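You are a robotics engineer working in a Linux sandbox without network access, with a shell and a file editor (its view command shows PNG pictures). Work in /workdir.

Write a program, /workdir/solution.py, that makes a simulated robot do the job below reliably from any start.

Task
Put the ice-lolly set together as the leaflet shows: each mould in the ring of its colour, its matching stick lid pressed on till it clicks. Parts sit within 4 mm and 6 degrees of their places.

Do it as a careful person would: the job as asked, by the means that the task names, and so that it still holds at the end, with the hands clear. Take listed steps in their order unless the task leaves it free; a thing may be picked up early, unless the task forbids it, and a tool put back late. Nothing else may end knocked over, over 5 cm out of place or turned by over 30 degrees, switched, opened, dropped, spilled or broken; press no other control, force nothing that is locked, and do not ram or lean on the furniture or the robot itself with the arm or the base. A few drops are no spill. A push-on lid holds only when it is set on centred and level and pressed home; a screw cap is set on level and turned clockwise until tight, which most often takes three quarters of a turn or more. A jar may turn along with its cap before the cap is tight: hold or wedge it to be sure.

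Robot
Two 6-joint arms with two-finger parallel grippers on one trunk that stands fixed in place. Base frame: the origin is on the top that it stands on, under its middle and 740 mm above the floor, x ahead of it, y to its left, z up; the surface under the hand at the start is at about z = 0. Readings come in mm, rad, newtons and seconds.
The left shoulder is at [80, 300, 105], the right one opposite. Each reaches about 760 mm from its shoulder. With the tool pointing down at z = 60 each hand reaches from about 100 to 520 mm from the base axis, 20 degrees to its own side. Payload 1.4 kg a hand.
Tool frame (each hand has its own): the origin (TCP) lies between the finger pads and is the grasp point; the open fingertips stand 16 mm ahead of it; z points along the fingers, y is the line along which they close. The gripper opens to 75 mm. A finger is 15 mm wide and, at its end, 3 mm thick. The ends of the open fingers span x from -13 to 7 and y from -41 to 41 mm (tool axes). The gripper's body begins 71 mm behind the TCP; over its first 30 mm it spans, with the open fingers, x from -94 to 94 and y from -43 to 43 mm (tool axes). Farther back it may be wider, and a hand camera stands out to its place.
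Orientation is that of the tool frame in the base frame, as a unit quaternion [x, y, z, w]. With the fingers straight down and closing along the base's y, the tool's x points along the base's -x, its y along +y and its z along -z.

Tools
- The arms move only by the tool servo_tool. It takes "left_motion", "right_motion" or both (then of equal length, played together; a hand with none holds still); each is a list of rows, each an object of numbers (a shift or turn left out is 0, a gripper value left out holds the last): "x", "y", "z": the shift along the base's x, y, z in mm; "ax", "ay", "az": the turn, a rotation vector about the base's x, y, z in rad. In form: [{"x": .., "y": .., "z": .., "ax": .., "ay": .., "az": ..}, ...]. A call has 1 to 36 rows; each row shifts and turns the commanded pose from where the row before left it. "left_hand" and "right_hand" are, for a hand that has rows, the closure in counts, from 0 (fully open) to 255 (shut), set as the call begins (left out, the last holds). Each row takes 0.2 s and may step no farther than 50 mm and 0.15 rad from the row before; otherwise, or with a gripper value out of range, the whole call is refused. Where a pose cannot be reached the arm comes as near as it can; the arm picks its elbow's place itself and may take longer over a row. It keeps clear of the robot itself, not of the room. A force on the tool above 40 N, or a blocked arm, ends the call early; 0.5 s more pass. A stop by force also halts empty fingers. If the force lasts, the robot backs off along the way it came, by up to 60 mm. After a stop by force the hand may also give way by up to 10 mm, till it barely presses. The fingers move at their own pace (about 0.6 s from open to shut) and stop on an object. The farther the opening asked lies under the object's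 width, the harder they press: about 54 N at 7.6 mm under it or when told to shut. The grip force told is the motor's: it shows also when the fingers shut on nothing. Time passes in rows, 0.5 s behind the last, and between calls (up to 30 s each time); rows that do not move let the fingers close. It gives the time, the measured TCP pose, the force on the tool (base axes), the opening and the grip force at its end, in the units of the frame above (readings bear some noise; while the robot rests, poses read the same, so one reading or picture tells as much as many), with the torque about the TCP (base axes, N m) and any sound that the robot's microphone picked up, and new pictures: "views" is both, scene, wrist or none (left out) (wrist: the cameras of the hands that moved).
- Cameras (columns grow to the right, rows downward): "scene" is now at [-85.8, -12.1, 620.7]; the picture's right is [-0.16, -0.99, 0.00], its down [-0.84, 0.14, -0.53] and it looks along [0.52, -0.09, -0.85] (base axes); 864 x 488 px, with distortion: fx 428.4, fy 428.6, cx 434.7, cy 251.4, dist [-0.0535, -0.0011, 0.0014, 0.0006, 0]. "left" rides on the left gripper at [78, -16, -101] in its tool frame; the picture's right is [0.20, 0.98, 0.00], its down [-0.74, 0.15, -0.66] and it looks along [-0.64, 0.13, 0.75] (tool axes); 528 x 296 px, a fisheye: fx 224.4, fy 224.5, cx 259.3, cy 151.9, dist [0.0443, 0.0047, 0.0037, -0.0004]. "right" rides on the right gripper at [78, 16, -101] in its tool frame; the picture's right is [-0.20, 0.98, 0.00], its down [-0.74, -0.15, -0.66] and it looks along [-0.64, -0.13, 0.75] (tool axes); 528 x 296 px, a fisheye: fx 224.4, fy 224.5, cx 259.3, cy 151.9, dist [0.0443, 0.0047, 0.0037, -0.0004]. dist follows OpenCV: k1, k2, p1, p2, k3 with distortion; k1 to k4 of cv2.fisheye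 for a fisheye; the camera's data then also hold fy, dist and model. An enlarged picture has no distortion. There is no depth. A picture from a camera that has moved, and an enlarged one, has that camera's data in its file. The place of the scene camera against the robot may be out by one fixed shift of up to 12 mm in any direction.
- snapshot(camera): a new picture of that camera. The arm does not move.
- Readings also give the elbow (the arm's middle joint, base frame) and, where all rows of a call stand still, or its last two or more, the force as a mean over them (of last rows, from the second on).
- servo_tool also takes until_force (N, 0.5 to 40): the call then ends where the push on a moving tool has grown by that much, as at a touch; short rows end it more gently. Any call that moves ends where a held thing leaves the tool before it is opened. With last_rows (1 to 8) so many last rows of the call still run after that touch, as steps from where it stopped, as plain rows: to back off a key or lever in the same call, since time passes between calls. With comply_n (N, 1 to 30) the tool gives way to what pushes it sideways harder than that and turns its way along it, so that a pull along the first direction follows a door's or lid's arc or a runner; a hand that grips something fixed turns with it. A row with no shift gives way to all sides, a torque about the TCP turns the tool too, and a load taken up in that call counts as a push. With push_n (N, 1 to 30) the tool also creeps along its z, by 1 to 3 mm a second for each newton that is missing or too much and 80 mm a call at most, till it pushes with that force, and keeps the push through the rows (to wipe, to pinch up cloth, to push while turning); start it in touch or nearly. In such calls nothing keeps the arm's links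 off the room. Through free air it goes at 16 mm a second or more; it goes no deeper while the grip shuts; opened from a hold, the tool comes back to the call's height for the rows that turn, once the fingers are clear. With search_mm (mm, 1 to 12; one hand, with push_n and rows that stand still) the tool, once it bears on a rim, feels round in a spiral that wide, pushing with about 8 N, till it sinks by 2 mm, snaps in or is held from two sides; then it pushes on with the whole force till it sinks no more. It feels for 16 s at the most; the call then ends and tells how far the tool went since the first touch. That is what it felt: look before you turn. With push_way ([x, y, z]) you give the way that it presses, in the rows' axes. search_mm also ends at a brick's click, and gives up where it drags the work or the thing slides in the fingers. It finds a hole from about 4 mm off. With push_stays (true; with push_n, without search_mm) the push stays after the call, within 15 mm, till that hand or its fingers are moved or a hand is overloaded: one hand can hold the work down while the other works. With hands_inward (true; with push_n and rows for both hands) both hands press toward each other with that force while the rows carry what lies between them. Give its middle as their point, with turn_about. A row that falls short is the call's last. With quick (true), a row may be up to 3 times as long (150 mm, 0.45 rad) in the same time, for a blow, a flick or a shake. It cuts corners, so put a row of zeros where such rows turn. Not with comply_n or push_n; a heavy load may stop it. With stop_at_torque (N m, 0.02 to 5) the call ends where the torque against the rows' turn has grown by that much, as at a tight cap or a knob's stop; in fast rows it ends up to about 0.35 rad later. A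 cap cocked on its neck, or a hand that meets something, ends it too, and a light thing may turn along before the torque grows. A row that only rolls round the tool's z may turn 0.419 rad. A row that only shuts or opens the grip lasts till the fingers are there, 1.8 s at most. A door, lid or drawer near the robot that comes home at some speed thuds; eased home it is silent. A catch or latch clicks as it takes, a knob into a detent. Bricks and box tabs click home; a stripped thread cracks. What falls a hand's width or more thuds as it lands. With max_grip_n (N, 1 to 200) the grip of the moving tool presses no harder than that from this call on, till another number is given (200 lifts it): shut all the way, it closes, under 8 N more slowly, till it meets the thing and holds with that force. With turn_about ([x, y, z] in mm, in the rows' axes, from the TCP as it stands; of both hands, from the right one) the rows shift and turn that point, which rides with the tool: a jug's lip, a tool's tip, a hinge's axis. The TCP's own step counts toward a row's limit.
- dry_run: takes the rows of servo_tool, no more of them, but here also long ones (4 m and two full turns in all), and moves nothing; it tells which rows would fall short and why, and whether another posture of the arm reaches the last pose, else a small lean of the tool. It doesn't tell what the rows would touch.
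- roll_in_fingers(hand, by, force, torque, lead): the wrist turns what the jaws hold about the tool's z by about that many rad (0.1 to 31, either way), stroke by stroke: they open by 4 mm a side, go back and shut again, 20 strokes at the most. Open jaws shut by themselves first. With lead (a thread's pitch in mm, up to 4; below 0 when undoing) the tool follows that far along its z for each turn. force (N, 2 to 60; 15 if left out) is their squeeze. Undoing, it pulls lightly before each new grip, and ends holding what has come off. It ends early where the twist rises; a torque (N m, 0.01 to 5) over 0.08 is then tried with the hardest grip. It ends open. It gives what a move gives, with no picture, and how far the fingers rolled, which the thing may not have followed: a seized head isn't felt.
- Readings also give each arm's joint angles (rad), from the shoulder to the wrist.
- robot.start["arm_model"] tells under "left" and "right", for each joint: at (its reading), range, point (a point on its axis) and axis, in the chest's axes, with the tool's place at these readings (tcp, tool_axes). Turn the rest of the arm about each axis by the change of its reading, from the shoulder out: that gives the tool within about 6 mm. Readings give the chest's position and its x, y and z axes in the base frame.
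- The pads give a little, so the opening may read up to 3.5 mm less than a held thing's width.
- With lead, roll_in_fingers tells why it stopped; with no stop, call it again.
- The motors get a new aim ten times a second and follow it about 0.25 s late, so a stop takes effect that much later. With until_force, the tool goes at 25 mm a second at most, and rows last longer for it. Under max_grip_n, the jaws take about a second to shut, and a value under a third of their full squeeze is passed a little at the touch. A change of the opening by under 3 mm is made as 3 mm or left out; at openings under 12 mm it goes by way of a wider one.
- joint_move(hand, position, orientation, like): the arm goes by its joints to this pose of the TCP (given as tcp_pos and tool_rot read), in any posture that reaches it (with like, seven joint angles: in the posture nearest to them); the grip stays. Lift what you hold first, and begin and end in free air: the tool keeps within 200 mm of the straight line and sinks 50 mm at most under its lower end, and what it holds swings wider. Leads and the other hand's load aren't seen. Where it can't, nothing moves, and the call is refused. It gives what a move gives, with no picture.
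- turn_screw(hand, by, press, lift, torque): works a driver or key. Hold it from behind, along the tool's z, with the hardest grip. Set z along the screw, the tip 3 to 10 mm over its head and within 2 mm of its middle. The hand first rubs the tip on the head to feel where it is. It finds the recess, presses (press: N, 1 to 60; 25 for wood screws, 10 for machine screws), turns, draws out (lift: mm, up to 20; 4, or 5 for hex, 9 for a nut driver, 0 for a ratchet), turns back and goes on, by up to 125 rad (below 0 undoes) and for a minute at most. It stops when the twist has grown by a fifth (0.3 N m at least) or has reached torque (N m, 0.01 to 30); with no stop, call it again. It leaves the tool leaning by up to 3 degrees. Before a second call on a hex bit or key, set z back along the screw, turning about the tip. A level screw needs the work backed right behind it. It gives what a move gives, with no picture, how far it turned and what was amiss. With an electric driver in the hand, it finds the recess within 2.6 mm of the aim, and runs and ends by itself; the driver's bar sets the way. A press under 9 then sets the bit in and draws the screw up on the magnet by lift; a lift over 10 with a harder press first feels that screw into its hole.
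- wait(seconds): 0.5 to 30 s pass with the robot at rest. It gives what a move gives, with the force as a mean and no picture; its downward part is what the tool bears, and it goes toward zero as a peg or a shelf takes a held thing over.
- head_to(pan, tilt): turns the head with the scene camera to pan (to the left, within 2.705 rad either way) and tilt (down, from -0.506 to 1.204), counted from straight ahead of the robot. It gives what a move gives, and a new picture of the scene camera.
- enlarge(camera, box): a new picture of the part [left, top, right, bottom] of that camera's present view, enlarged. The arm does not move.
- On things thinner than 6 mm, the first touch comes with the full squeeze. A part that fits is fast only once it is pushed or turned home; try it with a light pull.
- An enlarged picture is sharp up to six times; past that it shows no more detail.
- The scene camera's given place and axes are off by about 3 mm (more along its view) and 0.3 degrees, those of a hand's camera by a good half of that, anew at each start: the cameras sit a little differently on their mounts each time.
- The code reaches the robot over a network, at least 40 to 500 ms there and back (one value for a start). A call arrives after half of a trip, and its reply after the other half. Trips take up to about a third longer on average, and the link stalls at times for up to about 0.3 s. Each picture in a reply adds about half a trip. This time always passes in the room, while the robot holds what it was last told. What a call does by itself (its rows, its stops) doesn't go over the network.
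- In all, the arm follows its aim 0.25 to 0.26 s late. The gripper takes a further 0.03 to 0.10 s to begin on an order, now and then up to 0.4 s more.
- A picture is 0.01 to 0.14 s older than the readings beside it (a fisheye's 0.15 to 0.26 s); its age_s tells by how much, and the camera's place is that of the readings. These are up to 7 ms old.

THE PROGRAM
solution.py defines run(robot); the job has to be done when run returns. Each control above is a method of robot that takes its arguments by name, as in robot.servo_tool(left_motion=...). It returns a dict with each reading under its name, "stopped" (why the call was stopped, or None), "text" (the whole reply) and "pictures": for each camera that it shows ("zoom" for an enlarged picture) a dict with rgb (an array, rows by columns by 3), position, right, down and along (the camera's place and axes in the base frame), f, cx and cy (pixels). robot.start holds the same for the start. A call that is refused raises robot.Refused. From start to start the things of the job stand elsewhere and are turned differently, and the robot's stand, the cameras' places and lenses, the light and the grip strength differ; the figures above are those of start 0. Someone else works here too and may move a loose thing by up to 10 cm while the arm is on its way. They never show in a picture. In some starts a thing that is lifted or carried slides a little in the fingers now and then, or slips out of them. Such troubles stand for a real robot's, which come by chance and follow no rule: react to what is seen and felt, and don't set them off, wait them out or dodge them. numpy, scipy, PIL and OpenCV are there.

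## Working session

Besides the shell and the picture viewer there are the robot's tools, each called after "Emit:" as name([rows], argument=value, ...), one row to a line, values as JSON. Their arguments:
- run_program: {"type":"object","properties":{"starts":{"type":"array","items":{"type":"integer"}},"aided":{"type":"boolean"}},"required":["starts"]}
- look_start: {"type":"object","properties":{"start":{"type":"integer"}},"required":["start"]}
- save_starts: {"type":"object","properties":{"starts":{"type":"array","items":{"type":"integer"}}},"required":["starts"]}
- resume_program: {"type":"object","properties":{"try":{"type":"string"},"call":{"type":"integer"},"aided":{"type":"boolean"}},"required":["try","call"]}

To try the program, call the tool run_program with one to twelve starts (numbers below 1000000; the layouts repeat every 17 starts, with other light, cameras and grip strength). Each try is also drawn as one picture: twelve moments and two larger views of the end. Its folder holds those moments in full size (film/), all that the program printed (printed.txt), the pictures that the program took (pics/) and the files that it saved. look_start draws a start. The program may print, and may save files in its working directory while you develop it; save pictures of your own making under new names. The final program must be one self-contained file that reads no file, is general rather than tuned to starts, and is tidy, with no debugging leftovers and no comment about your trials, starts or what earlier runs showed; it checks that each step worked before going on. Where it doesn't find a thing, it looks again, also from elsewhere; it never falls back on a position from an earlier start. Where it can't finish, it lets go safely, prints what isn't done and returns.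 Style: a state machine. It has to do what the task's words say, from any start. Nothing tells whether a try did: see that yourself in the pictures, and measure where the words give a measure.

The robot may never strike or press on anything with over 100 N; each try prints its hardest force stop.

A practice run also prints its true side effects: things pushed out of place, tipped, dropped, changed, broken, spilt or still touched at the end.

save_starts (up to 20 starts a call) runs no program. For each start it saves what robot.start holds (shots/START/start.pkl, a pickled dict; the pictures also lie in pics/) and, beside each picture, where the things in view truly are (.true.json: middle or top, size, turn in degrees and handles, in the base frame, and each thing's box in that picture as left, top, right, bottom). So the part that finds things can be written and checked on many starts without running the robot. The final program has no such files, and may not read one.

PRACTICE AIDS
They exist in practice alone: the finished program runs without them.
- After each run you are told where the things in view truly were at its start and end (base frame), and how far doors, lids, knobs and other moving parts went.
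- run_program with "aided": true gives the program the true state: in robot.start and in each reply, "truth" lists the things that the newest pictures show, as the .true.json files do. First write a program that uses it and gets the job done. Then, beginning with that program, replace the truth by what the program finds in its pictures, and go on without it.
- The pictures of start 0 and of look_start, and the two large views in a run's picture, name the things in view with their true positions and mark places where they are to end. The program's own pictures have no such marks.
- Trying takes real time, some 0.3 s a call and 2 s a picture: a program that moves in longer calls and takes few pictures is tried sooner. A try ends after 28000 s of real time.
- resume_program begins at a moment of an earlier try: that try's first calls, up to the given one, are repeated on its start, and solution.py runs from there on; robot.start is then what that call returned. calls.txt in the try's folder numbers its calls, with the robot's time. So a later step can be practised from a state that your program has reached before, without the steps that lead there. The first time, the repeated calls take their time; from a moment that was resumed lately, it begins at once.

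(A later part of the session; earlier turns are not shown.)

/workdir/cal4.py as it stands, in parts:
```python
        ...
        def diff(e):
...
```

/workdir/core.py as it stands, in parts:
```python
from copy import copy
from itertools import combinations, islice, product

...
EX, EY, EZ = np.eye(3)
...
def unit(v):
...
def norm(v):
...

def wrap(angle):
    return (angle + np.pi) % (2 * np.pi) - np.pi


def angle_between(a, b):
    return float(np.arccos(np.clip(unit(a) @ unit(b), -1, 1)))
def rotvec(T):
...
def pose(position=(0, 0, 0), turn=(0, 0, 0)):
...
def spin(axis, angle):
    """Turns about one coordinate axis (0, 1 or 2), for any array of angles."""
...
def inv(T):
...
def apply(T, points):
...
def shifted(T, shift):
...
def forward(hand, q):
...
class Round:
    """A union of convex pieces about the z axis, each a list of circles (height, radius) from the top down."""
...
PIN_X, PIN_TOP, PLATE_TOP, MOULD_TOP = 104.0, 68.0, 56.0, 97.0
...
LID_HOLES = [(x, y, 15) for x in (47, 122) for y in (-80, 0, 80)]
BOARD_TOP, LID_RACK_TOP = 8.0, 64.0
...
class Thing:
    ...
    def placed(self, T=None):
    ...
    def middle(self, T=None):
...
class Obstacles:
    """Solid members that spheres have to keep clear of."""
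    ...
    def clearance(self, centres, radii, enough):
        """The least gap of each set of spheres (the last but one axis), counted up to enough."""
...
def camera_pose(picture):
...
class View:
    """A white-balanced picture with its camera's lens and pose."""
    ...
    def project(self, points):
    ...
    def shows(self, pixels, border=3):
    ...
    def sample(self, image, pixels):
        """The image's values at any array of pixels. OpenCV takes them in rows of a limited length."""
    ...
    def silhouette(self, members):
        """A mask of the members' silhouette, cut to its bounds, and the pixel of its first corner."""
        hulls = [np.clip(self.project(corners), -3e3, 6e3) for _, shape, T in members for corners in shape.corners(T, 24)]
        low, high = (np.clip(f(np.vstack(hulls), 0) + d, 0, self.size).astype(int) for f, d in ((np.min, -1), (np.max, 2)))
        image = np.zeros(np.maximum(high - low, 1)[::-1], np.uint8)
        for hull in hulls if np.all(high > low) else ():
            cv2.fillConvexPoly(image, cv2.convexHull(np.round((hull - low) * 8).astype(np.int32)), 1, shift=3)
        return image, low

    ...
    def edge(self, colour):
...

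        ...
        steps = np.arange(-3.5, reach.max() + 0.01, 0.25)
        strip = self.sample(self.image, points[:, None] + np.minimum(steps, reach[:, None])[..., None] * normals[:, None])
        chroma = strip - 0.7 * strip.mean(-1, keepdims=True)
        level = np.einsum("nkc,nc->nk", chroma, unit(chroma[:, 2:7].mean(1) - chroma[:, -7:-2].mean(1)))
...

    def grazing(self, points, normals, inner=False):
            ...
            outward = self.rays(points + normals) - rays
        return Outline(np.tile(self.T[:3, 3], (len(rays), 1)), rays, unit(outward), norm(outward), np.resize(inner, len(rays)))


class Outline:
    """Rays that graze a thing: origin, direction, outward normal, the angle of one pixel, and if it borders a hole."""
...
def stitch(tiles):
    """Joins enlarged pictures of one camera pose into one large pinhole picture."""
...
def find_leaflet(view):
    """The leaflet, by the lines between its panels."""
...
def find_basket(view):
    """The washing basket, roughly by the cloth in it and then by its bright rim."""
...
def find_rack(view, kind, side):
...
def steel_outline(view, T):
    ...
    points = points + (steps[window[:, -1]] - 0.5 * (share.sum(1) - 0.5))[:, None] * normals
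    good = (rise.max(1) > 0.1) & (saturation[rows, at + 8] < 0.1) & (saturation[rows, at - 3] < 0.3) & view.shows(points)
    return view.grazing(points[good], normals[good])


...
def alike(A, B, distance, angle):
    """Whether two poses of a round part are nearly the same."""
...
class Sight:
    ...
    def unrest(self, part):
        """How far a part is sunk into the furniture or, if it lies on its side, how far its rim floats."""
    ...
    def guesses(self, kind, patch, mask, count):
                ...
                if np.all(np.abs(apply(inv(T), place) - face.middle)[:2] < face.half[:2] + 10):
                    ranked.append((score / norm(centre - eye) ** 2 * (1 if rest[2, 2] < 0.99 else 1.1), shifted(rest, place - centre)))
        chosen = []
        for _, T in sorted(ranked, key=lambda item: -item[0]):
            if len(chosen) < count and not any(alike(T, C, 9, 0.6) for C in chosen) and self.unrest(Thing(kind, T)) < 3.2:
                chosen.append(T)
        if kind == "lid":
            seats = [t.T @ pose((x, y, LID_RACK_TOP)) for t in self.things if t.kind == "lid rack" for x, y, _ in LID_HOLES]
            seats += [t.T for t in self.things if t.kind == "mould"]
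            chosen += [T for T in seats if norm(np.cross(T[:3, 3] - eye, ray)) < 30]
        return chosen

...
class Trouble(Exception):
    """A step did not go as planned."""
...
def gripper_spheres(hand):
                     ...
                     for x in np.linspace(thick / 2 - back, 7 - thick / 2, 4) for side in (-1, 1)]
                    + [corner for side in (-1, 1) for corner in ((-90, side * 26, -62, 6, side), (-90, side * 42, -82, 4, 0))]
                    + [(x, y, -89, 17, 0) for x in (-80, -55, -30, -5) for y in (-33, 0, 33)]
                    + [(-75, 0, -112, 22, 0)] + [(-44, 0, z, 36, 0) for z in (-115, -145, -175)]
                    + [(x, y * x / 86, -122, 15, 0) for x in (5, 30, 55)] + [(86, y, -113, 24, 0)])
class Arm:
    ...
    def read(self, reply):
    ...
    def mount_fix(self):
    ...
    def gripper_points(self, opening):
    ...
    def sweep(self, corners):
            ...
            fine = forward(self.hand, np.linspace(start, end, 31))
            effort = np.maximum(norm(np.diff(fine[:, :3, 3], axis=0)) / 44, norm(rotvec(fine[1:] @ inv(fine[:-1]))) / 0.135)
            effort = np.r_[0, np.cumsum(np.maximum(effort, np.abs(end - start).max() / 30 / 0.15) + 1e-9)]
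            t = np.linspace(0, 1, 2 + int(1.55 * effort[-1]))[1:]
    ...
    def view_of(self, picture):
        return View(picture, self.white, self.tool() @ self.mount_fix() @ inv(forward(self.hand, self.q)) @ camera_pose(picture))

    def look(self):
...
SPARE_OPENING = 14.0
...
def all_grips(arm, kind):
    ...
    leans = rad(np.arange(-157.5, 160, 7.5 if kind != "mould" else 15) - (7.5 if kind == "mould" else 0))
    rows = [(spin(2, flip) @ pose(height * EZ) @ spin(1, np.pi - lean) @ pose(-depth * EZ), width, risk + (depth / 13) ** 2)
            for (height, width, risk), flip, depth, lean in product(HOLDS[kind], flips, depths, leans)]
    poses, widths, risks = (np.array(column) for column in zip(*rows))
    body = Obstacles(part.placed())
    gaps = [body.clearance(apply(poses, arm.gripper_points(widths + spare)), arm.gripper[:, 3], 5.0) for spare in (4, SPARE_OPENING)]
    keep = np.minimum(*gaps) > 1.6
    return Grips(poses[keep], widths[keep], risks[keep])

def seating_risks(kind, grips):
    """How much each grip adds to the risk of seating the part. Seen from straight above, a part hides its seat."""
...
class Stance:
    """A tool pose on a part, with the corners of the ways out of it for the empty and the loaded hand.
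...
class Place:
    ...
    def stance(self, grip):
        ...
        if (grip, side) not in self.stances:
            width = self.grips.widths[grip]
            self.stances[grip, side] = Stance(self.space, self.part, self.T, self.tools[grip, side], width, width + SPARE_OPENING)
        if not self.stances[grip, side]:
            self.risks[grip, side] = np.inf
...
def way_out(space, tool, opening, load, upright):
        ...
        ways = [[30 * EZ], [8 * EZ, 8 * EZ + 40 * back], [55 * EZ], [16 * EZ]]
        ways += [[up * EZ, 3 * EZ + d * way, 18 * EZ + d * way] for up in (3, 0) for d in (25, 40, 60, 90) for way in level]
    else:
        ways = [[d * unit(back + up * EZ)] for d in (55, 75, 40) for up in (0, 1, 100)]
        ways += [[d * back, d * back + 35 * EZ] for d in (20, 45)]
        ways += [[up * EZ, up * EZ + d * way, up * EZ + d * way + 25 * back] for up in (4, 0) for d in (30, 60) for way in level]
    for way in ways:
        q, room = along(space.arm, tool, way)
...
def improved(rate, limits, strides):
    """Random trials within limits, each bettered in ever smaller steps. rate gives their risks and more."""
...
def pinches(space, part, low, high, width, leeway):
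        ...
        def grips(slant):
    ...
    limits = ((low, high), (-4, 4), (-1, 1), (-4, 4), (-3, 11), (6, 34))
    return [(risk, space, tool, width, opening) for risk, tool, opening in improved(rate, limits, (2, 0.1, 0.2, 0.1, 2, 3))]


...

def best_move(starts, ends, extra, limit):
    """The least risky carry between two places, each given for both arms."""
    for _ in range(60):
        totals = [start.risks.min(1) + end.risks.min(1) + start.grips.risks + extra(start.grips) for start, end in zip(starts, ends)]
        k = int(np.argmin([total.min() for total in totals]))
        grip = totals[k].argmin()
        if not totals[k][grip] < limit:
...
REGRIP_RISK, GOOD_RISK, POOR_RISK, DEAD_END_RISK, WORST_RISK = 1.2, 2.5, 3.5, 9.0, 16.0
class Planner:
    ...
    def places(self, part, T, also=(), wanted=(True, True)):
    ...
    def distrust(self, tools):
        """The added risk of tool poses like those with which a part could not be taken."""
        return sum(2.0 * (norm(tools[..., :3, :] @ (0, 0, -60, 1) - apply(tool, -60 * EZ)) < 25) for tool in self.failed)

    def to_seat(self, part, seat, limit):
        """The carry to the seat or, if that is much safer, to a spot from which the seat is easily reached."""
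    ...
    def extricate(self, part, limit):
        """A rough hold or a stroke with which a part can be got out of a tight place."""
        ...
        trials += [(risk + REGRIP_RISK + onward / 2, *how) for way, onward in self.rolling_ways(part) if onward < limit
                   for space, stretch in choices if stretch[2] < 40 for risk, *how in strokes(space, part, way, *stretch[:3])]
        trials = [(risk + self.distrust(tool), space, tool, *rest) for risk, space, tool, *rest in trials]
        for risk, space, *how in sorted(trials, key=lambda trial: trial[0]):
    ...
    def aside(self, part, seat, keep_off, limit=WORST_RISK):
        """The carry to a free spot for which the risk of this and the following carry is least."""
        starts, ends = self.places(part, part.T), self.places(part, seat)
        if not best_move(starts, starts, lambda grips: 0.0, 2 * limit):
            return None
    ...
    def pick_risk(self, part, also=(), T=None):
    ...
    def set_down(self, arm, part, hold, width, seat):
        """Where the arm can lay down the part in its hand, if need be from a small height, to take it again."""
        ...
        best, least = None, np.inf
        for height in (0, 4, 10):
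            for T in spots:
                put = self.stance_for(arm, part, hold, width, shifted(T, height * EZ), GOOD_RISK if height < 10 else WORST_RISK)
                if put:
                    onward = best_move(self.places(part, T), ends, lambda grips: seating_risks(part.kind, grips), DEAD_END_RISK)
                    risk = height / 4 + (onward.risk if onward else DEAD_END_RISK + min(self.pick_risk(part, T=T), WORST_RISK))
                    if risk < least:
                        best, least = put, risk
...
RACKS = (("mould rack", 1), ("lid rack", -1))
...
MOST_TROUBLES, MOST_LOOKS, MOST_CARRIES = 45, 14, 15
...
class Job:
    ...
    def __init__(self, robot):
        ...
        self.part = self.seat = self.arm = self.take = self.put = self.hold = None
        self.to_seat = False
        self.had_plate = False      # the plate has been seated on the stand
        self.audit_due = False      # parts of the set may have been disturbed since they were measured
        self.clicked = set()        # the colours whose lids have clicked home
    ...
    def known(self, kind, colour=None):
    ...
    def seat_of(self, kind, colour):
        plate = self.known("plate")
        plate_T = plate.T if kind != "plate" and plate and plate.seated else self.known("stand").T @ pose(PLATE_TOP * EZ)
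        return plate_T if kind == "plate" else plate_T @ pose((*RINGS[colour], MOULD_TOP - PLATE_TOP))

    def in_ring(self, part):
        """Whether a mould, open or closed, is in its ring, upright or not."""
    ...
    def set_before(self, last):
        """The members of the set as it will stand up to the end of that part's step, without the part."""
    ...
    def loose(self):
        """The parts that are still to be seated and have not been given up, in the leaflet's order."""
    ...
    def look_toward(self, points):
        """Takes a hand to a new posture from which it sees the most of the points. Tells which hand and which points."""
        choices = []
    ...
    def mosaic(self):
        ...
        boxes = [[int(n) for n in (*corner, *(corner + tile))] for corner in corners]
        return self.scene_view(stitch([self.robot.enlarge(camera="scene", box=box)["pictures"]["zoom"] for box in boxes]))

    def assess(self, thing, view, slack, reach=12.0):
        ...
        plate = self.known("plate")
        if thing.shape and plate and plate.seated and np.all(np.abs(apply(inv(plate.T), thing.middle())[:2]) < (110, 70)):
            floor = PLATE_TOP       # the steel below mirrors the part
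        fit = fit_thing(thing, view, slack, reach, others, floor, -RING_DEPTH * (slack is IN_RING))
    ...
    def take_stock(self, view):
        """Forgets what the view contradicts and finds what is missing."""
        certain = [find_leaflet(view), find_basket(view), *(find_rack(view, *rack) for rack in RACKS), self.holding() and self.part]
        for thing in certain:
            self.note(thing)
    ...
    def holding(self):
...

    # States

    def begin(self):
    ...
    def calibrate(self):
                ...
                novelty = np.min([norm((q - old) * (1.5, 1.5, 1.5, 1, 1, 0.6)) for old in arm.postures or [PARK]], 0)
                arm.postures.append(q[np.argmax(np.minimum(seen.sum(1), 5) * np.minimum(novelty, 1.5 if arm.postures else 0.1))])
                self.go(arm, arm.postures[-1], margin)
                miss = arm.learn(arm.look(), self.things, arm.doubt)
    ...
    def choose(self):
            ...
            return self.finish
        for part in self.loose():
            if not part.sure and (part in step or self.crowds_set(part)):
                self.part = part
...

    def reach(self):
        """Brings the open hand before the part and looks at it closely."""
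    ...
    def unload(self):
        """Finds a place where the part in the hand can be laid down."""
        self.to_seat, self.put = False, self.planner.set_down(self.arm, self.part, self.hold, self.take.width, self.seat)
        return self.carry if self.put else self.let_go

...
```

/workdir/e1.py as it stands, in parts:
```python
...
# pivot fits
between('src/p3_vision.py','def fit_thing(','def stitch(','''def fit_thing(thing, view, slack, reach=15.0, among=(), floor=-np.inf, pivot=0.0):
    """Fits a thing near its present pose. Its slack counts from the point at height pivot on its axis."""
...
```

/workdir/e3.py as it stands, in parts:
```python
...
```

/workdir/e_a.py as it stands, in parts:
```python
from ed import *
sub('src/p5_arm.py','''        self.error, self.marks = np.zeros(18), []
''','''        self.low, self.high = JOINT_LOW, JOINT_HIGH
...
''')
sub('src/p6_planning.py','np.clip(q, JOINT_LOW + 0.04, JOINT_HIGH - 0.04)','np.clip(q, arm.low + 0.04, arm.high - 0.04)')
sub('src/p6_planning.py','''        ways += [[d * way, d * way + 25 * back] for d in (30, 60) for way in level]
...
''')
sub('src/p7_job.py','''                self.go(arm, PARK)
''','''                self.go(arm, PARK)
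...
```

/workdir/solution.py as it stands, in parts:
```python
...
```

```bash
cd /workdir && cat > e_b.py <<'P'
from ed import *
g,v,f,a,p,j=('src/p1_geometry.py','src/p3_vision.py','src/p4_finding.py','src/p5_arm.py','src/p6_planning.py','src/p7_job.py')
sub(g,'from copy import copy\n','''"""Puts the ice-lolly set together: the plate on its stand, the moulds in their rings, the lids pressed on.

The program keeps a model of everything on the table, fitted to the outlines in the cameras' pictures, and plans
each carry in it. The state machine is the class Job at the end of this file.
"""

from copy import copy
''')
sub(g,'''def wrap(angle):
    return (angle + np.pi) % (2 * np.pi) - np.pi


''','')
sub(v,'''        hulls = [np.clip(self.project(corners), -3e3, 6e3) for _, shape, T in members for corners in shape.corners(T, 24)]
        low, high = (np.clip(f(np.vstack(hulls), 0) + d, 0, self.size).astype(int) for f, d in ((np.min, -1), (np.max, 2)))
''','''        hulls = [np.clip(self.project(corners), -3e3, 6e3)
                 for _, shape, T in members for corners in shape.corners(T, 24)]
        pixels = np.vstack(hulls)
        low, high = np.clip([pixels.min(0) - 1, pixels.max(0) + 2], 0, self.size).astype(int)
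''')
sub(v,'''        strip = self.sample(self.image, points[:, None] + np.minimum(steps, reach[:, None])[..., None] * normals[:, None])
''','''        offsets = np.minimum(steps, reach[:, None])[..., None] * normals[:, None]
        strip = self.sample(self.image, points[:, None] + offsets)
''')
sub(v,'''        return Outline(np.tile(self.T[:3, 3], (len(rays), 1)), rays, unit(outward), norm(outward), np.resize(inner, len(rays)))
''','''        origins = np.tile(self.T[:3, 3], (len(rays), 1))
        return Outline(origins, rays, unit(outward), norm(outward), np.resize(inner, len(rays)))
''')
sub(f,'''    good = (rise.max(1) > 0.1) & (saturation[rows, at + 8] < 0.1) & (saturation[rows, at - 3] < 0.3) & view.shows(points)
''','''    colourless = (saturation[rows, at + 8] < 0.1) & (saturation[rows, at - 3] < 0.3)
    good = (rise.max(1) > 0.1) & colourless & view.shows(points)
''')
sub(f,'''                    ranked.append((score / norm(centre - eye) ** 2 * (1 if rest[2, 2] < 0.99 else 1.1), shifted(rest, place - centre)))
''','''                    score = score / norm(centre - eye) ** 2 * (1 if rest[2, 2] < 0.99 else 1.1)
                    ranked.append((score, shifted(rest, place - centre)))
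''')
sub(f,'''            if len(chosen) < count and not any(alike(T, C, 9, 0.6) for C in chosen) and self.unrest(Thing(kind, T)) < 3.2:
''','''            wanted = len(chosen) < count and not any(alike(T, C, 9, 0.6) for C in chosen)
            if wanted and self.unrest(Thing(kind, T)) < 3.2:
''')
sub(f,'''            seats = [t.T @ pose((x, y, LID_RACK_TOP)) for t in self.things if t.kind == "lid rack" for x, y, _ in LID_HOLES]
            seats += [t.T for t in self.things if t.kind == "mould"]
''','''            seats = [thing.T @ pose((x, y, LID_RACK_TOP))
                     for thing in self.things if thing.kind == "lid rack" for x, y, _ in LID_HOLES]
            seats += [thing.T for thing in self.things if thing.kind == "mould"]
''')
sub(a,'''                    + [corner for side in (-1, 1) for corner in ((-90, side * 26, -62, 6, side), (-90, side * 42, -82, 4, 0))]
''','''                    + [corner for side in (-1, 1)
                       for corner in ((-90, side * 26, -62, 6, side), (-90, side * 42, -82, 4, 0))]
''')
sub(a,'''            effort = np.maximum(norm(np.diff(fine[:, :3, 3], axis=0)) / 44, norm(rotvec(fine[1:] @ inv(fine[:-1]))) / 0.135)
''','''            shifts, turns = norm(np.diff(fine[:, :3, 3], axis=0)), norm(rotvec(fine[1:] @ inv(fine[:-1])))
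            effort = np.maximum(shifts / 44, turns / 0.135)
''')
sub(a,'''        return View(picture, self.white, self.tool() @ self.mount_fix() @ inv(forward(self.hand, self.q)) @ camera_pose(picture))
''','''        correction = self.tool() @ self.mount_fix() @ inv(forward(self.hand, self.q))
        return View(picture, self.white, correction @ camera_pose(picture))
''')
sub(p,'''    rows = [(spin(2, flip) @ pose(height * EZ) @ spin(1, np.pi - lean) @ pose(-depth * EZ), width, risk + (depth / 13) ** 2)
''','''    rows = [(spin(2, flip) @ pose(height * EZ) @ spin(1, np.pi - lean) @ pose(-depth * EZ),
             width, risk + (depth / 13) ** 2)
''')
sub(p,'''    gaps = [body.clearance(apply(poses, arm.gripper_points(widths + spare)), arm.gripper[:, 3], 5.0) for spare in (4, SPARE_OPENING)]
''','''    gaps = [body.clearance(apply(poses, arm.gripper_points(widths + spare)), arm.gripper[:, 3], 5.0)
            for spare in (4, SPARE_OPENING)]
''')
sub(p,'''            width = self.grips.widths[grip]
            self.stances[grip, side] = Stance(self.space, self.part, self.T, self.tools[grip, side], width, width + SPARE_OPENING)
''','''            tool, width = self.tools[grip, side], self.grips.widths[grip]
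            self.stances[grip, side] = Stance(self.space, self.part, self.T, tool, width, width + SPARE_OPENING)
''')
sub(p,'''18 * EZ + d * way] for up in (3, 0)''','''18 * EZ + d * way]
                 for up in (3, 0)''')
sub(p,'''d * way + 25 * back] for up in (4, 0)''','''d * way + 25 * back]
                 for up in (4, 0)''')
sub(p,'''width, opening) for risk, tool, opening in improved(''','''width, opening)
            for risk, tool, opening in improved(''')
sub(p,'''extra(start.grips) for start, end in zip(starts, ends)]''','''extra(start.grips)
                  for start, end in zip(starts, ends)]''')
sub(p,'''        return sum(2.0 * (norm(tools[..., :3, :] @ (0, 0, -60, 1) - apply(tool, -60 * EZ)) < 25) for tool in self.failed)
''','''        palms = tools[..., :3, :] @ (0, 0, -60, 1)
        return sum(2.0 * (norm(palms - apply(tool, -60 * EZ)) < 25) for tool in self.failed)
''')
sub(p,'''if stretch[2] < 40 for risk, *how''','''if stretch[2] < 40
                   for risk, *how''')
sub(p,'''        for height in (0, 4, 10):
''','''        for height, limit in ((0, GOOD_RISK), (4, GOOD_RISK), (10, WORST_RISK)):
''')
sub(p,'shifted(T, height * EZ), GOOD_RISK if height < 10 else WORST_RISK)','shifted(T, height * EZ), limit)')
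sub(p,'''                    onward = best_move(self.places(part, T), ends, lambda grips: seating_risks(part.kind, grips), DEAD_END_RISK)
                    risk = height / 4 + (onward.risk if onward else DEAD_END_RISK + min(self.pick_risk(part, T=T), WORST_RISK))
''','''                    second = best_move(self.places(part, T), ends, DEAD_END_RISK, seating=True)
                    onward = second.risk if second else DEAD_END_RISK + min(self.pick_risk(part, T=T), WORST_RISK)
                    risk = height / 4 + onward
''')
sub(p,'''def best_move(starts, ends, extra, limit):
    """The least risky carry between two places, each given for both arms."""
    for _ in range(60):
        totals = [start.risks.min(1) + end.risks.min(1) + start.grips.risks + extra(start.grips)
                  for start, end in zip(starts, ends)]
''','''def best_move(starts, ends, limit, seating=False):
    """The least risky carry between two places, each given for both arms."""
    extras = [seating_risks(end.part.kind, end.grips) if seating else 0.0 for end in ends]
    for _ in range(60):
        totals = [start.risks.min(1) + end.risks.min(1) + start.grips.risks + extra
                  for start, end, extra in zip(starts, ends, extras)]
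''')
import re
s=open(p).read()
s=re.sub(r'lambda grips: seating_risks\(part.kind, grips\), (limit|min\(limit, DEAD_END_RISK\))\)',r'\1, seating=True)',s)
s=s.replace('lambda grips: 0.0, ','')
open(p,'w').write(s)
sub(j,'''        plate_T = plate.T if kind != "plate" and plate and plate.seated else self.known("stand").T @ pose(PLATE_TOP * EZ)
''','''        on_plate = kind != "plate" and plate and plate.seated
        plate_T = plate.T if on_plate else self.known("stand").T @ pose(PLATE_TOP * EZ)
''')
sub(j,'"""Takes a hand to a new posture from which it sees the most of the points. Tells which hand and which points."""','"""Takes a hand to a new posture that shows it the most of the points. Tells which hand and which points."""')
sub(j,'''        return self.scene_view(stitch([self.robot.enlarge(camera="scene", box=box)["pictures"]["zoom"] for box in boxes]))
''','''        tiles = [self.robot.enlarge(camera="scene", box=box)["pictures"]["zoom"] for box in boxes]
        return self.scene_view(stitch(tiles))
''')
sub(j,'''        if thing.shape and plate and plate.seated and np.all(np.abs(apply(inv(plate.T), thing.middle())[:2]) < (110, 70)):
''','''        over_plate = plate and plate.seated and np.all(np.abs(apply(inv(plate.T), thing.middle())[:2]) < (110, 70))
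        if thing.shape and over_plate:
''')
sub(j,'''        certain = [find_leaflet(view), find_basket(view), *(find_rack(view, *rack) for rack in RACKS), self.holding() and self.part]
''','''        furniture = [find_leaflet(view), find_basket(view), *(find_rack(view, *rack) for rack in RACKS)]
        certain = furniture + [self.holding() and self.part]
''')
sub(j,'''                arm.postures.append(q[np.argmax(np.minimum(seen.sum(1), 5) * np.minimum(novelty, 1.5 if arm.postures else 0.1))])
''','''                worth = np.minimum(seen.sum(1), 5) * np.minimum(novelty, 1.5 if arm.postures else 0.1)
                arm.postures.append(q[worth.argmax()])
''')
sub(j,'''        self.to_seat, self.put = False, self.planner.set_down(self.arm, self.part, self.hold, self.take.width, self.seat)
''','''        self.to_seat = False
        self.put = self.planner.set_down(self.arm, self.part, self.hold, self.take.width, self.seat)
''')
between(j,'''        for part in self.loose():
            if self.crowds_set(part) and not part.cleared''','''    def reach(self):''','''        if self.clear_way(step) or self.adopt_step(step, DEAD_END_RISK) or self.make_room(step):
            return self.reach
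        if self.adopt_step(step, WORST_RISK):
            return self.reach
        self.carries[step[0].kind, step[0].colour] += MOST_CARRIES / 3
        step[0].sure = not step[0].shape
        raise Trouble(f"no way to take the {step[0].name}")

''')
sub(j,'''    # States
''','''    # Choosing a carry

    def adopt(self, part, plan):
        """Makes a carry of a part the present one, if the plan finds one."""
        seat = self.seat_of(part.kind, part.colour)
        move = plan(seat)
        if move:
            self.part, self.seat, self.take, self.put, self.arm = part, seat, move.take, move.put, move.take.arm
            self.to_seat, self.retries, self.visited = bool(move.put) and move.put.part_T is seat, 0, []
            self.carries[part.kind, part.colour] += 1
        return move

    def adopt_step(self, step, limit):
        """Adopts a carry that brings one of the step's parts to its seat, or nearer to it."""
        return any(self.adopt(part, lambda seat: self.planner.to_seat(part, seat, limit)) for part in step)

    def crowds_set(self, part, distance=130.0):
        base, spot = Obstacles(self.known("stand").placed()[:1]), part.middle() * (1, 1, 0) + 8 * EZ
        return part.shape and base.clearance(spot[None], 0.0, distance) < distance

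    def clear_way(self, step):
        """Adopts a carry that moves a later part away before the growing set shuts it in."""
        planner = self.planner
        for part in self.loose():
            if self.crowds_set(part) and not part.cleared and part is not step[0] and not self.in_ring(part):
                part.cleared, built = True, self.set_before(part)
                shut_in = (self.crowds_set(part, 5)
                           or planner.pick_risk(part, built) > planner.pick_risk(part) + 2 * REGRIP_RISK)
                if shut_in and self.adopt(part, lambda seat: planner.aside(part, seat, built)
                                          or planner.extricate(part, DEAD_END_RISK)):
                    return True
        return False

    def make_room(self, step):
        """Adopts a carry that moves a neighbour away from one of the step's parts."""
        for part, other in product(step, self.loose()):
            if other is not part and other.shape and norm(other.middle() - part.middle()) < 160:
                room = [(None, Round([(150, 150), (0, 150)]), pose(part.middle() * (1, 1, 0)))]
                if self.adopt(other, lambda seat: self.planner.aside(other, seat, room + self.set_before(other))):
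                    return True
        return False

    # States
''')
P
cat ed.py; cp core.py core_prev.py; PYTHONPATH=. python3 e_b.py && ./build.sh && awk 'length>120' core.py; grep -n "best_move(" core.py; grep -n "wrap(" *.py | grep -v "^core" | head -5; sed -n '/def choose/,/def approach/p' src/p7_job.py
```

```text
def sub(p,old,new,count=1):
    s=open(p).read()
    assert old in s,(p,old[:60])
    open(p,'w').write(s.replace(old,new,count))
def between(p,a,b,new):
    s=open(p).read(); i=s.index(a); j=s.index(b,i) if b else len(s)
    open(p,'w').write(s[:i]+new+s[j:])
1685:def best_move(starts, ends, limit, seating=False):
1756:        direct = best_move(starts, ends, limit, seating=True)
1790:        if not best_move(starts, starts, 2 * limit):
1798:            second = best_move(spots, ends, min(limit, DEAD_END_RISK), seating=True)
1800:            first = onward < limit and best_move(starts, spots, limit - onward)
1807:        move = best_move(places, places, WORST_RISK)
1813:        move = best_move(places, places, 2 * limit)
1824:                    second = best_move(self.places(part, T), ends, DEAD_END_RISK, seating=True)
e_b.py:11:sub(g,'''def wrap(angle):
t_furn.py:11:    d=lambda t,o:np.r_[t.T[:2,3]-o['centre'][:2],np.degrees(wrap(yaw_of(t.T)-rad(o['yaw'])))]
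    def choose(self):
        """Decides what to do next: find, inspect, clear away or seat a part."""
        if self.audit_due:
            return self.audit
        if self.hold is not None:
            return self.carry if self.to_seat and self.known("stand") and self.part in self.next_step() else self.unload
        if not all(arm.calibrated() for arm in self.arms):
            return self.calibrate
        if self.known("stand") and all(self.known(*name) for name in PARTS):
            self.searches = 0
        elif self.searches < MOST_LOOKS:
            return self.search
        step = self.next_step() if self.known("stand") else []
        if not step:
            return self.finish
        for part in self.loose():
            if not part.sure and (part in step or self.crowds_set(part)):
                self.part = part
                return self.inspect
        if self.clear_way(step) or self.adopt_step(step, DEAD_END_RISK) or self.make_room(step):
            return self.reach
        if self.adopt_step(step, WORST_RISK):
            return self.reach
        self.carries[step[0].kind, step[0].colour] += MOST_CARRIES / 3
        step[0].sure = not step[0].shape
        raise Trouble(f"no way to take the {step[0].name}")

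    def reach(self):
        """Brings the open hand before the part and looks at it closely."""
        arm, part, take = self.arm, self.part, self.take
        self.park(keep=arm)
        self.planner.failed.append(take.tool)       # until it has worked
        arm.set_fingers(take.opening())
        self.go(arm, arm.solve(shifted(take.tool, take.empty[-1]))[0])
        arm.settle(5.0)
        arm.learn(arm.look(), self.things, 7.0)
        view = arm.look_closely(extent(part.placed(), 14))
        part.sure = part.seated = part.cleared = False
        T = self.likeliest(part, view, [(part.T, LEANING, 21, 1)] if self.in_ring(part) else
                           [(part.T, STILL, 12, 1.15), (part.T, NEARBY, 12, 1)])
        part.T = self.presumed(part, view) if T is None else T
        take.tool = carried(take.tool, take.part_T, part.T, part.shape)
        if not take.is_free():
            self.planner.failed.pop()
            part.sure = True
            return self.choose
        return self.approach

    def approach(self):
```

```bash
cd /workdir && cp core.py solution.py && python3 -c "import ast;ast.parse(open('solution.py').read())" && mkdir -p keep && cp core.py keep/v1.py
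```

```text
(no output)
```

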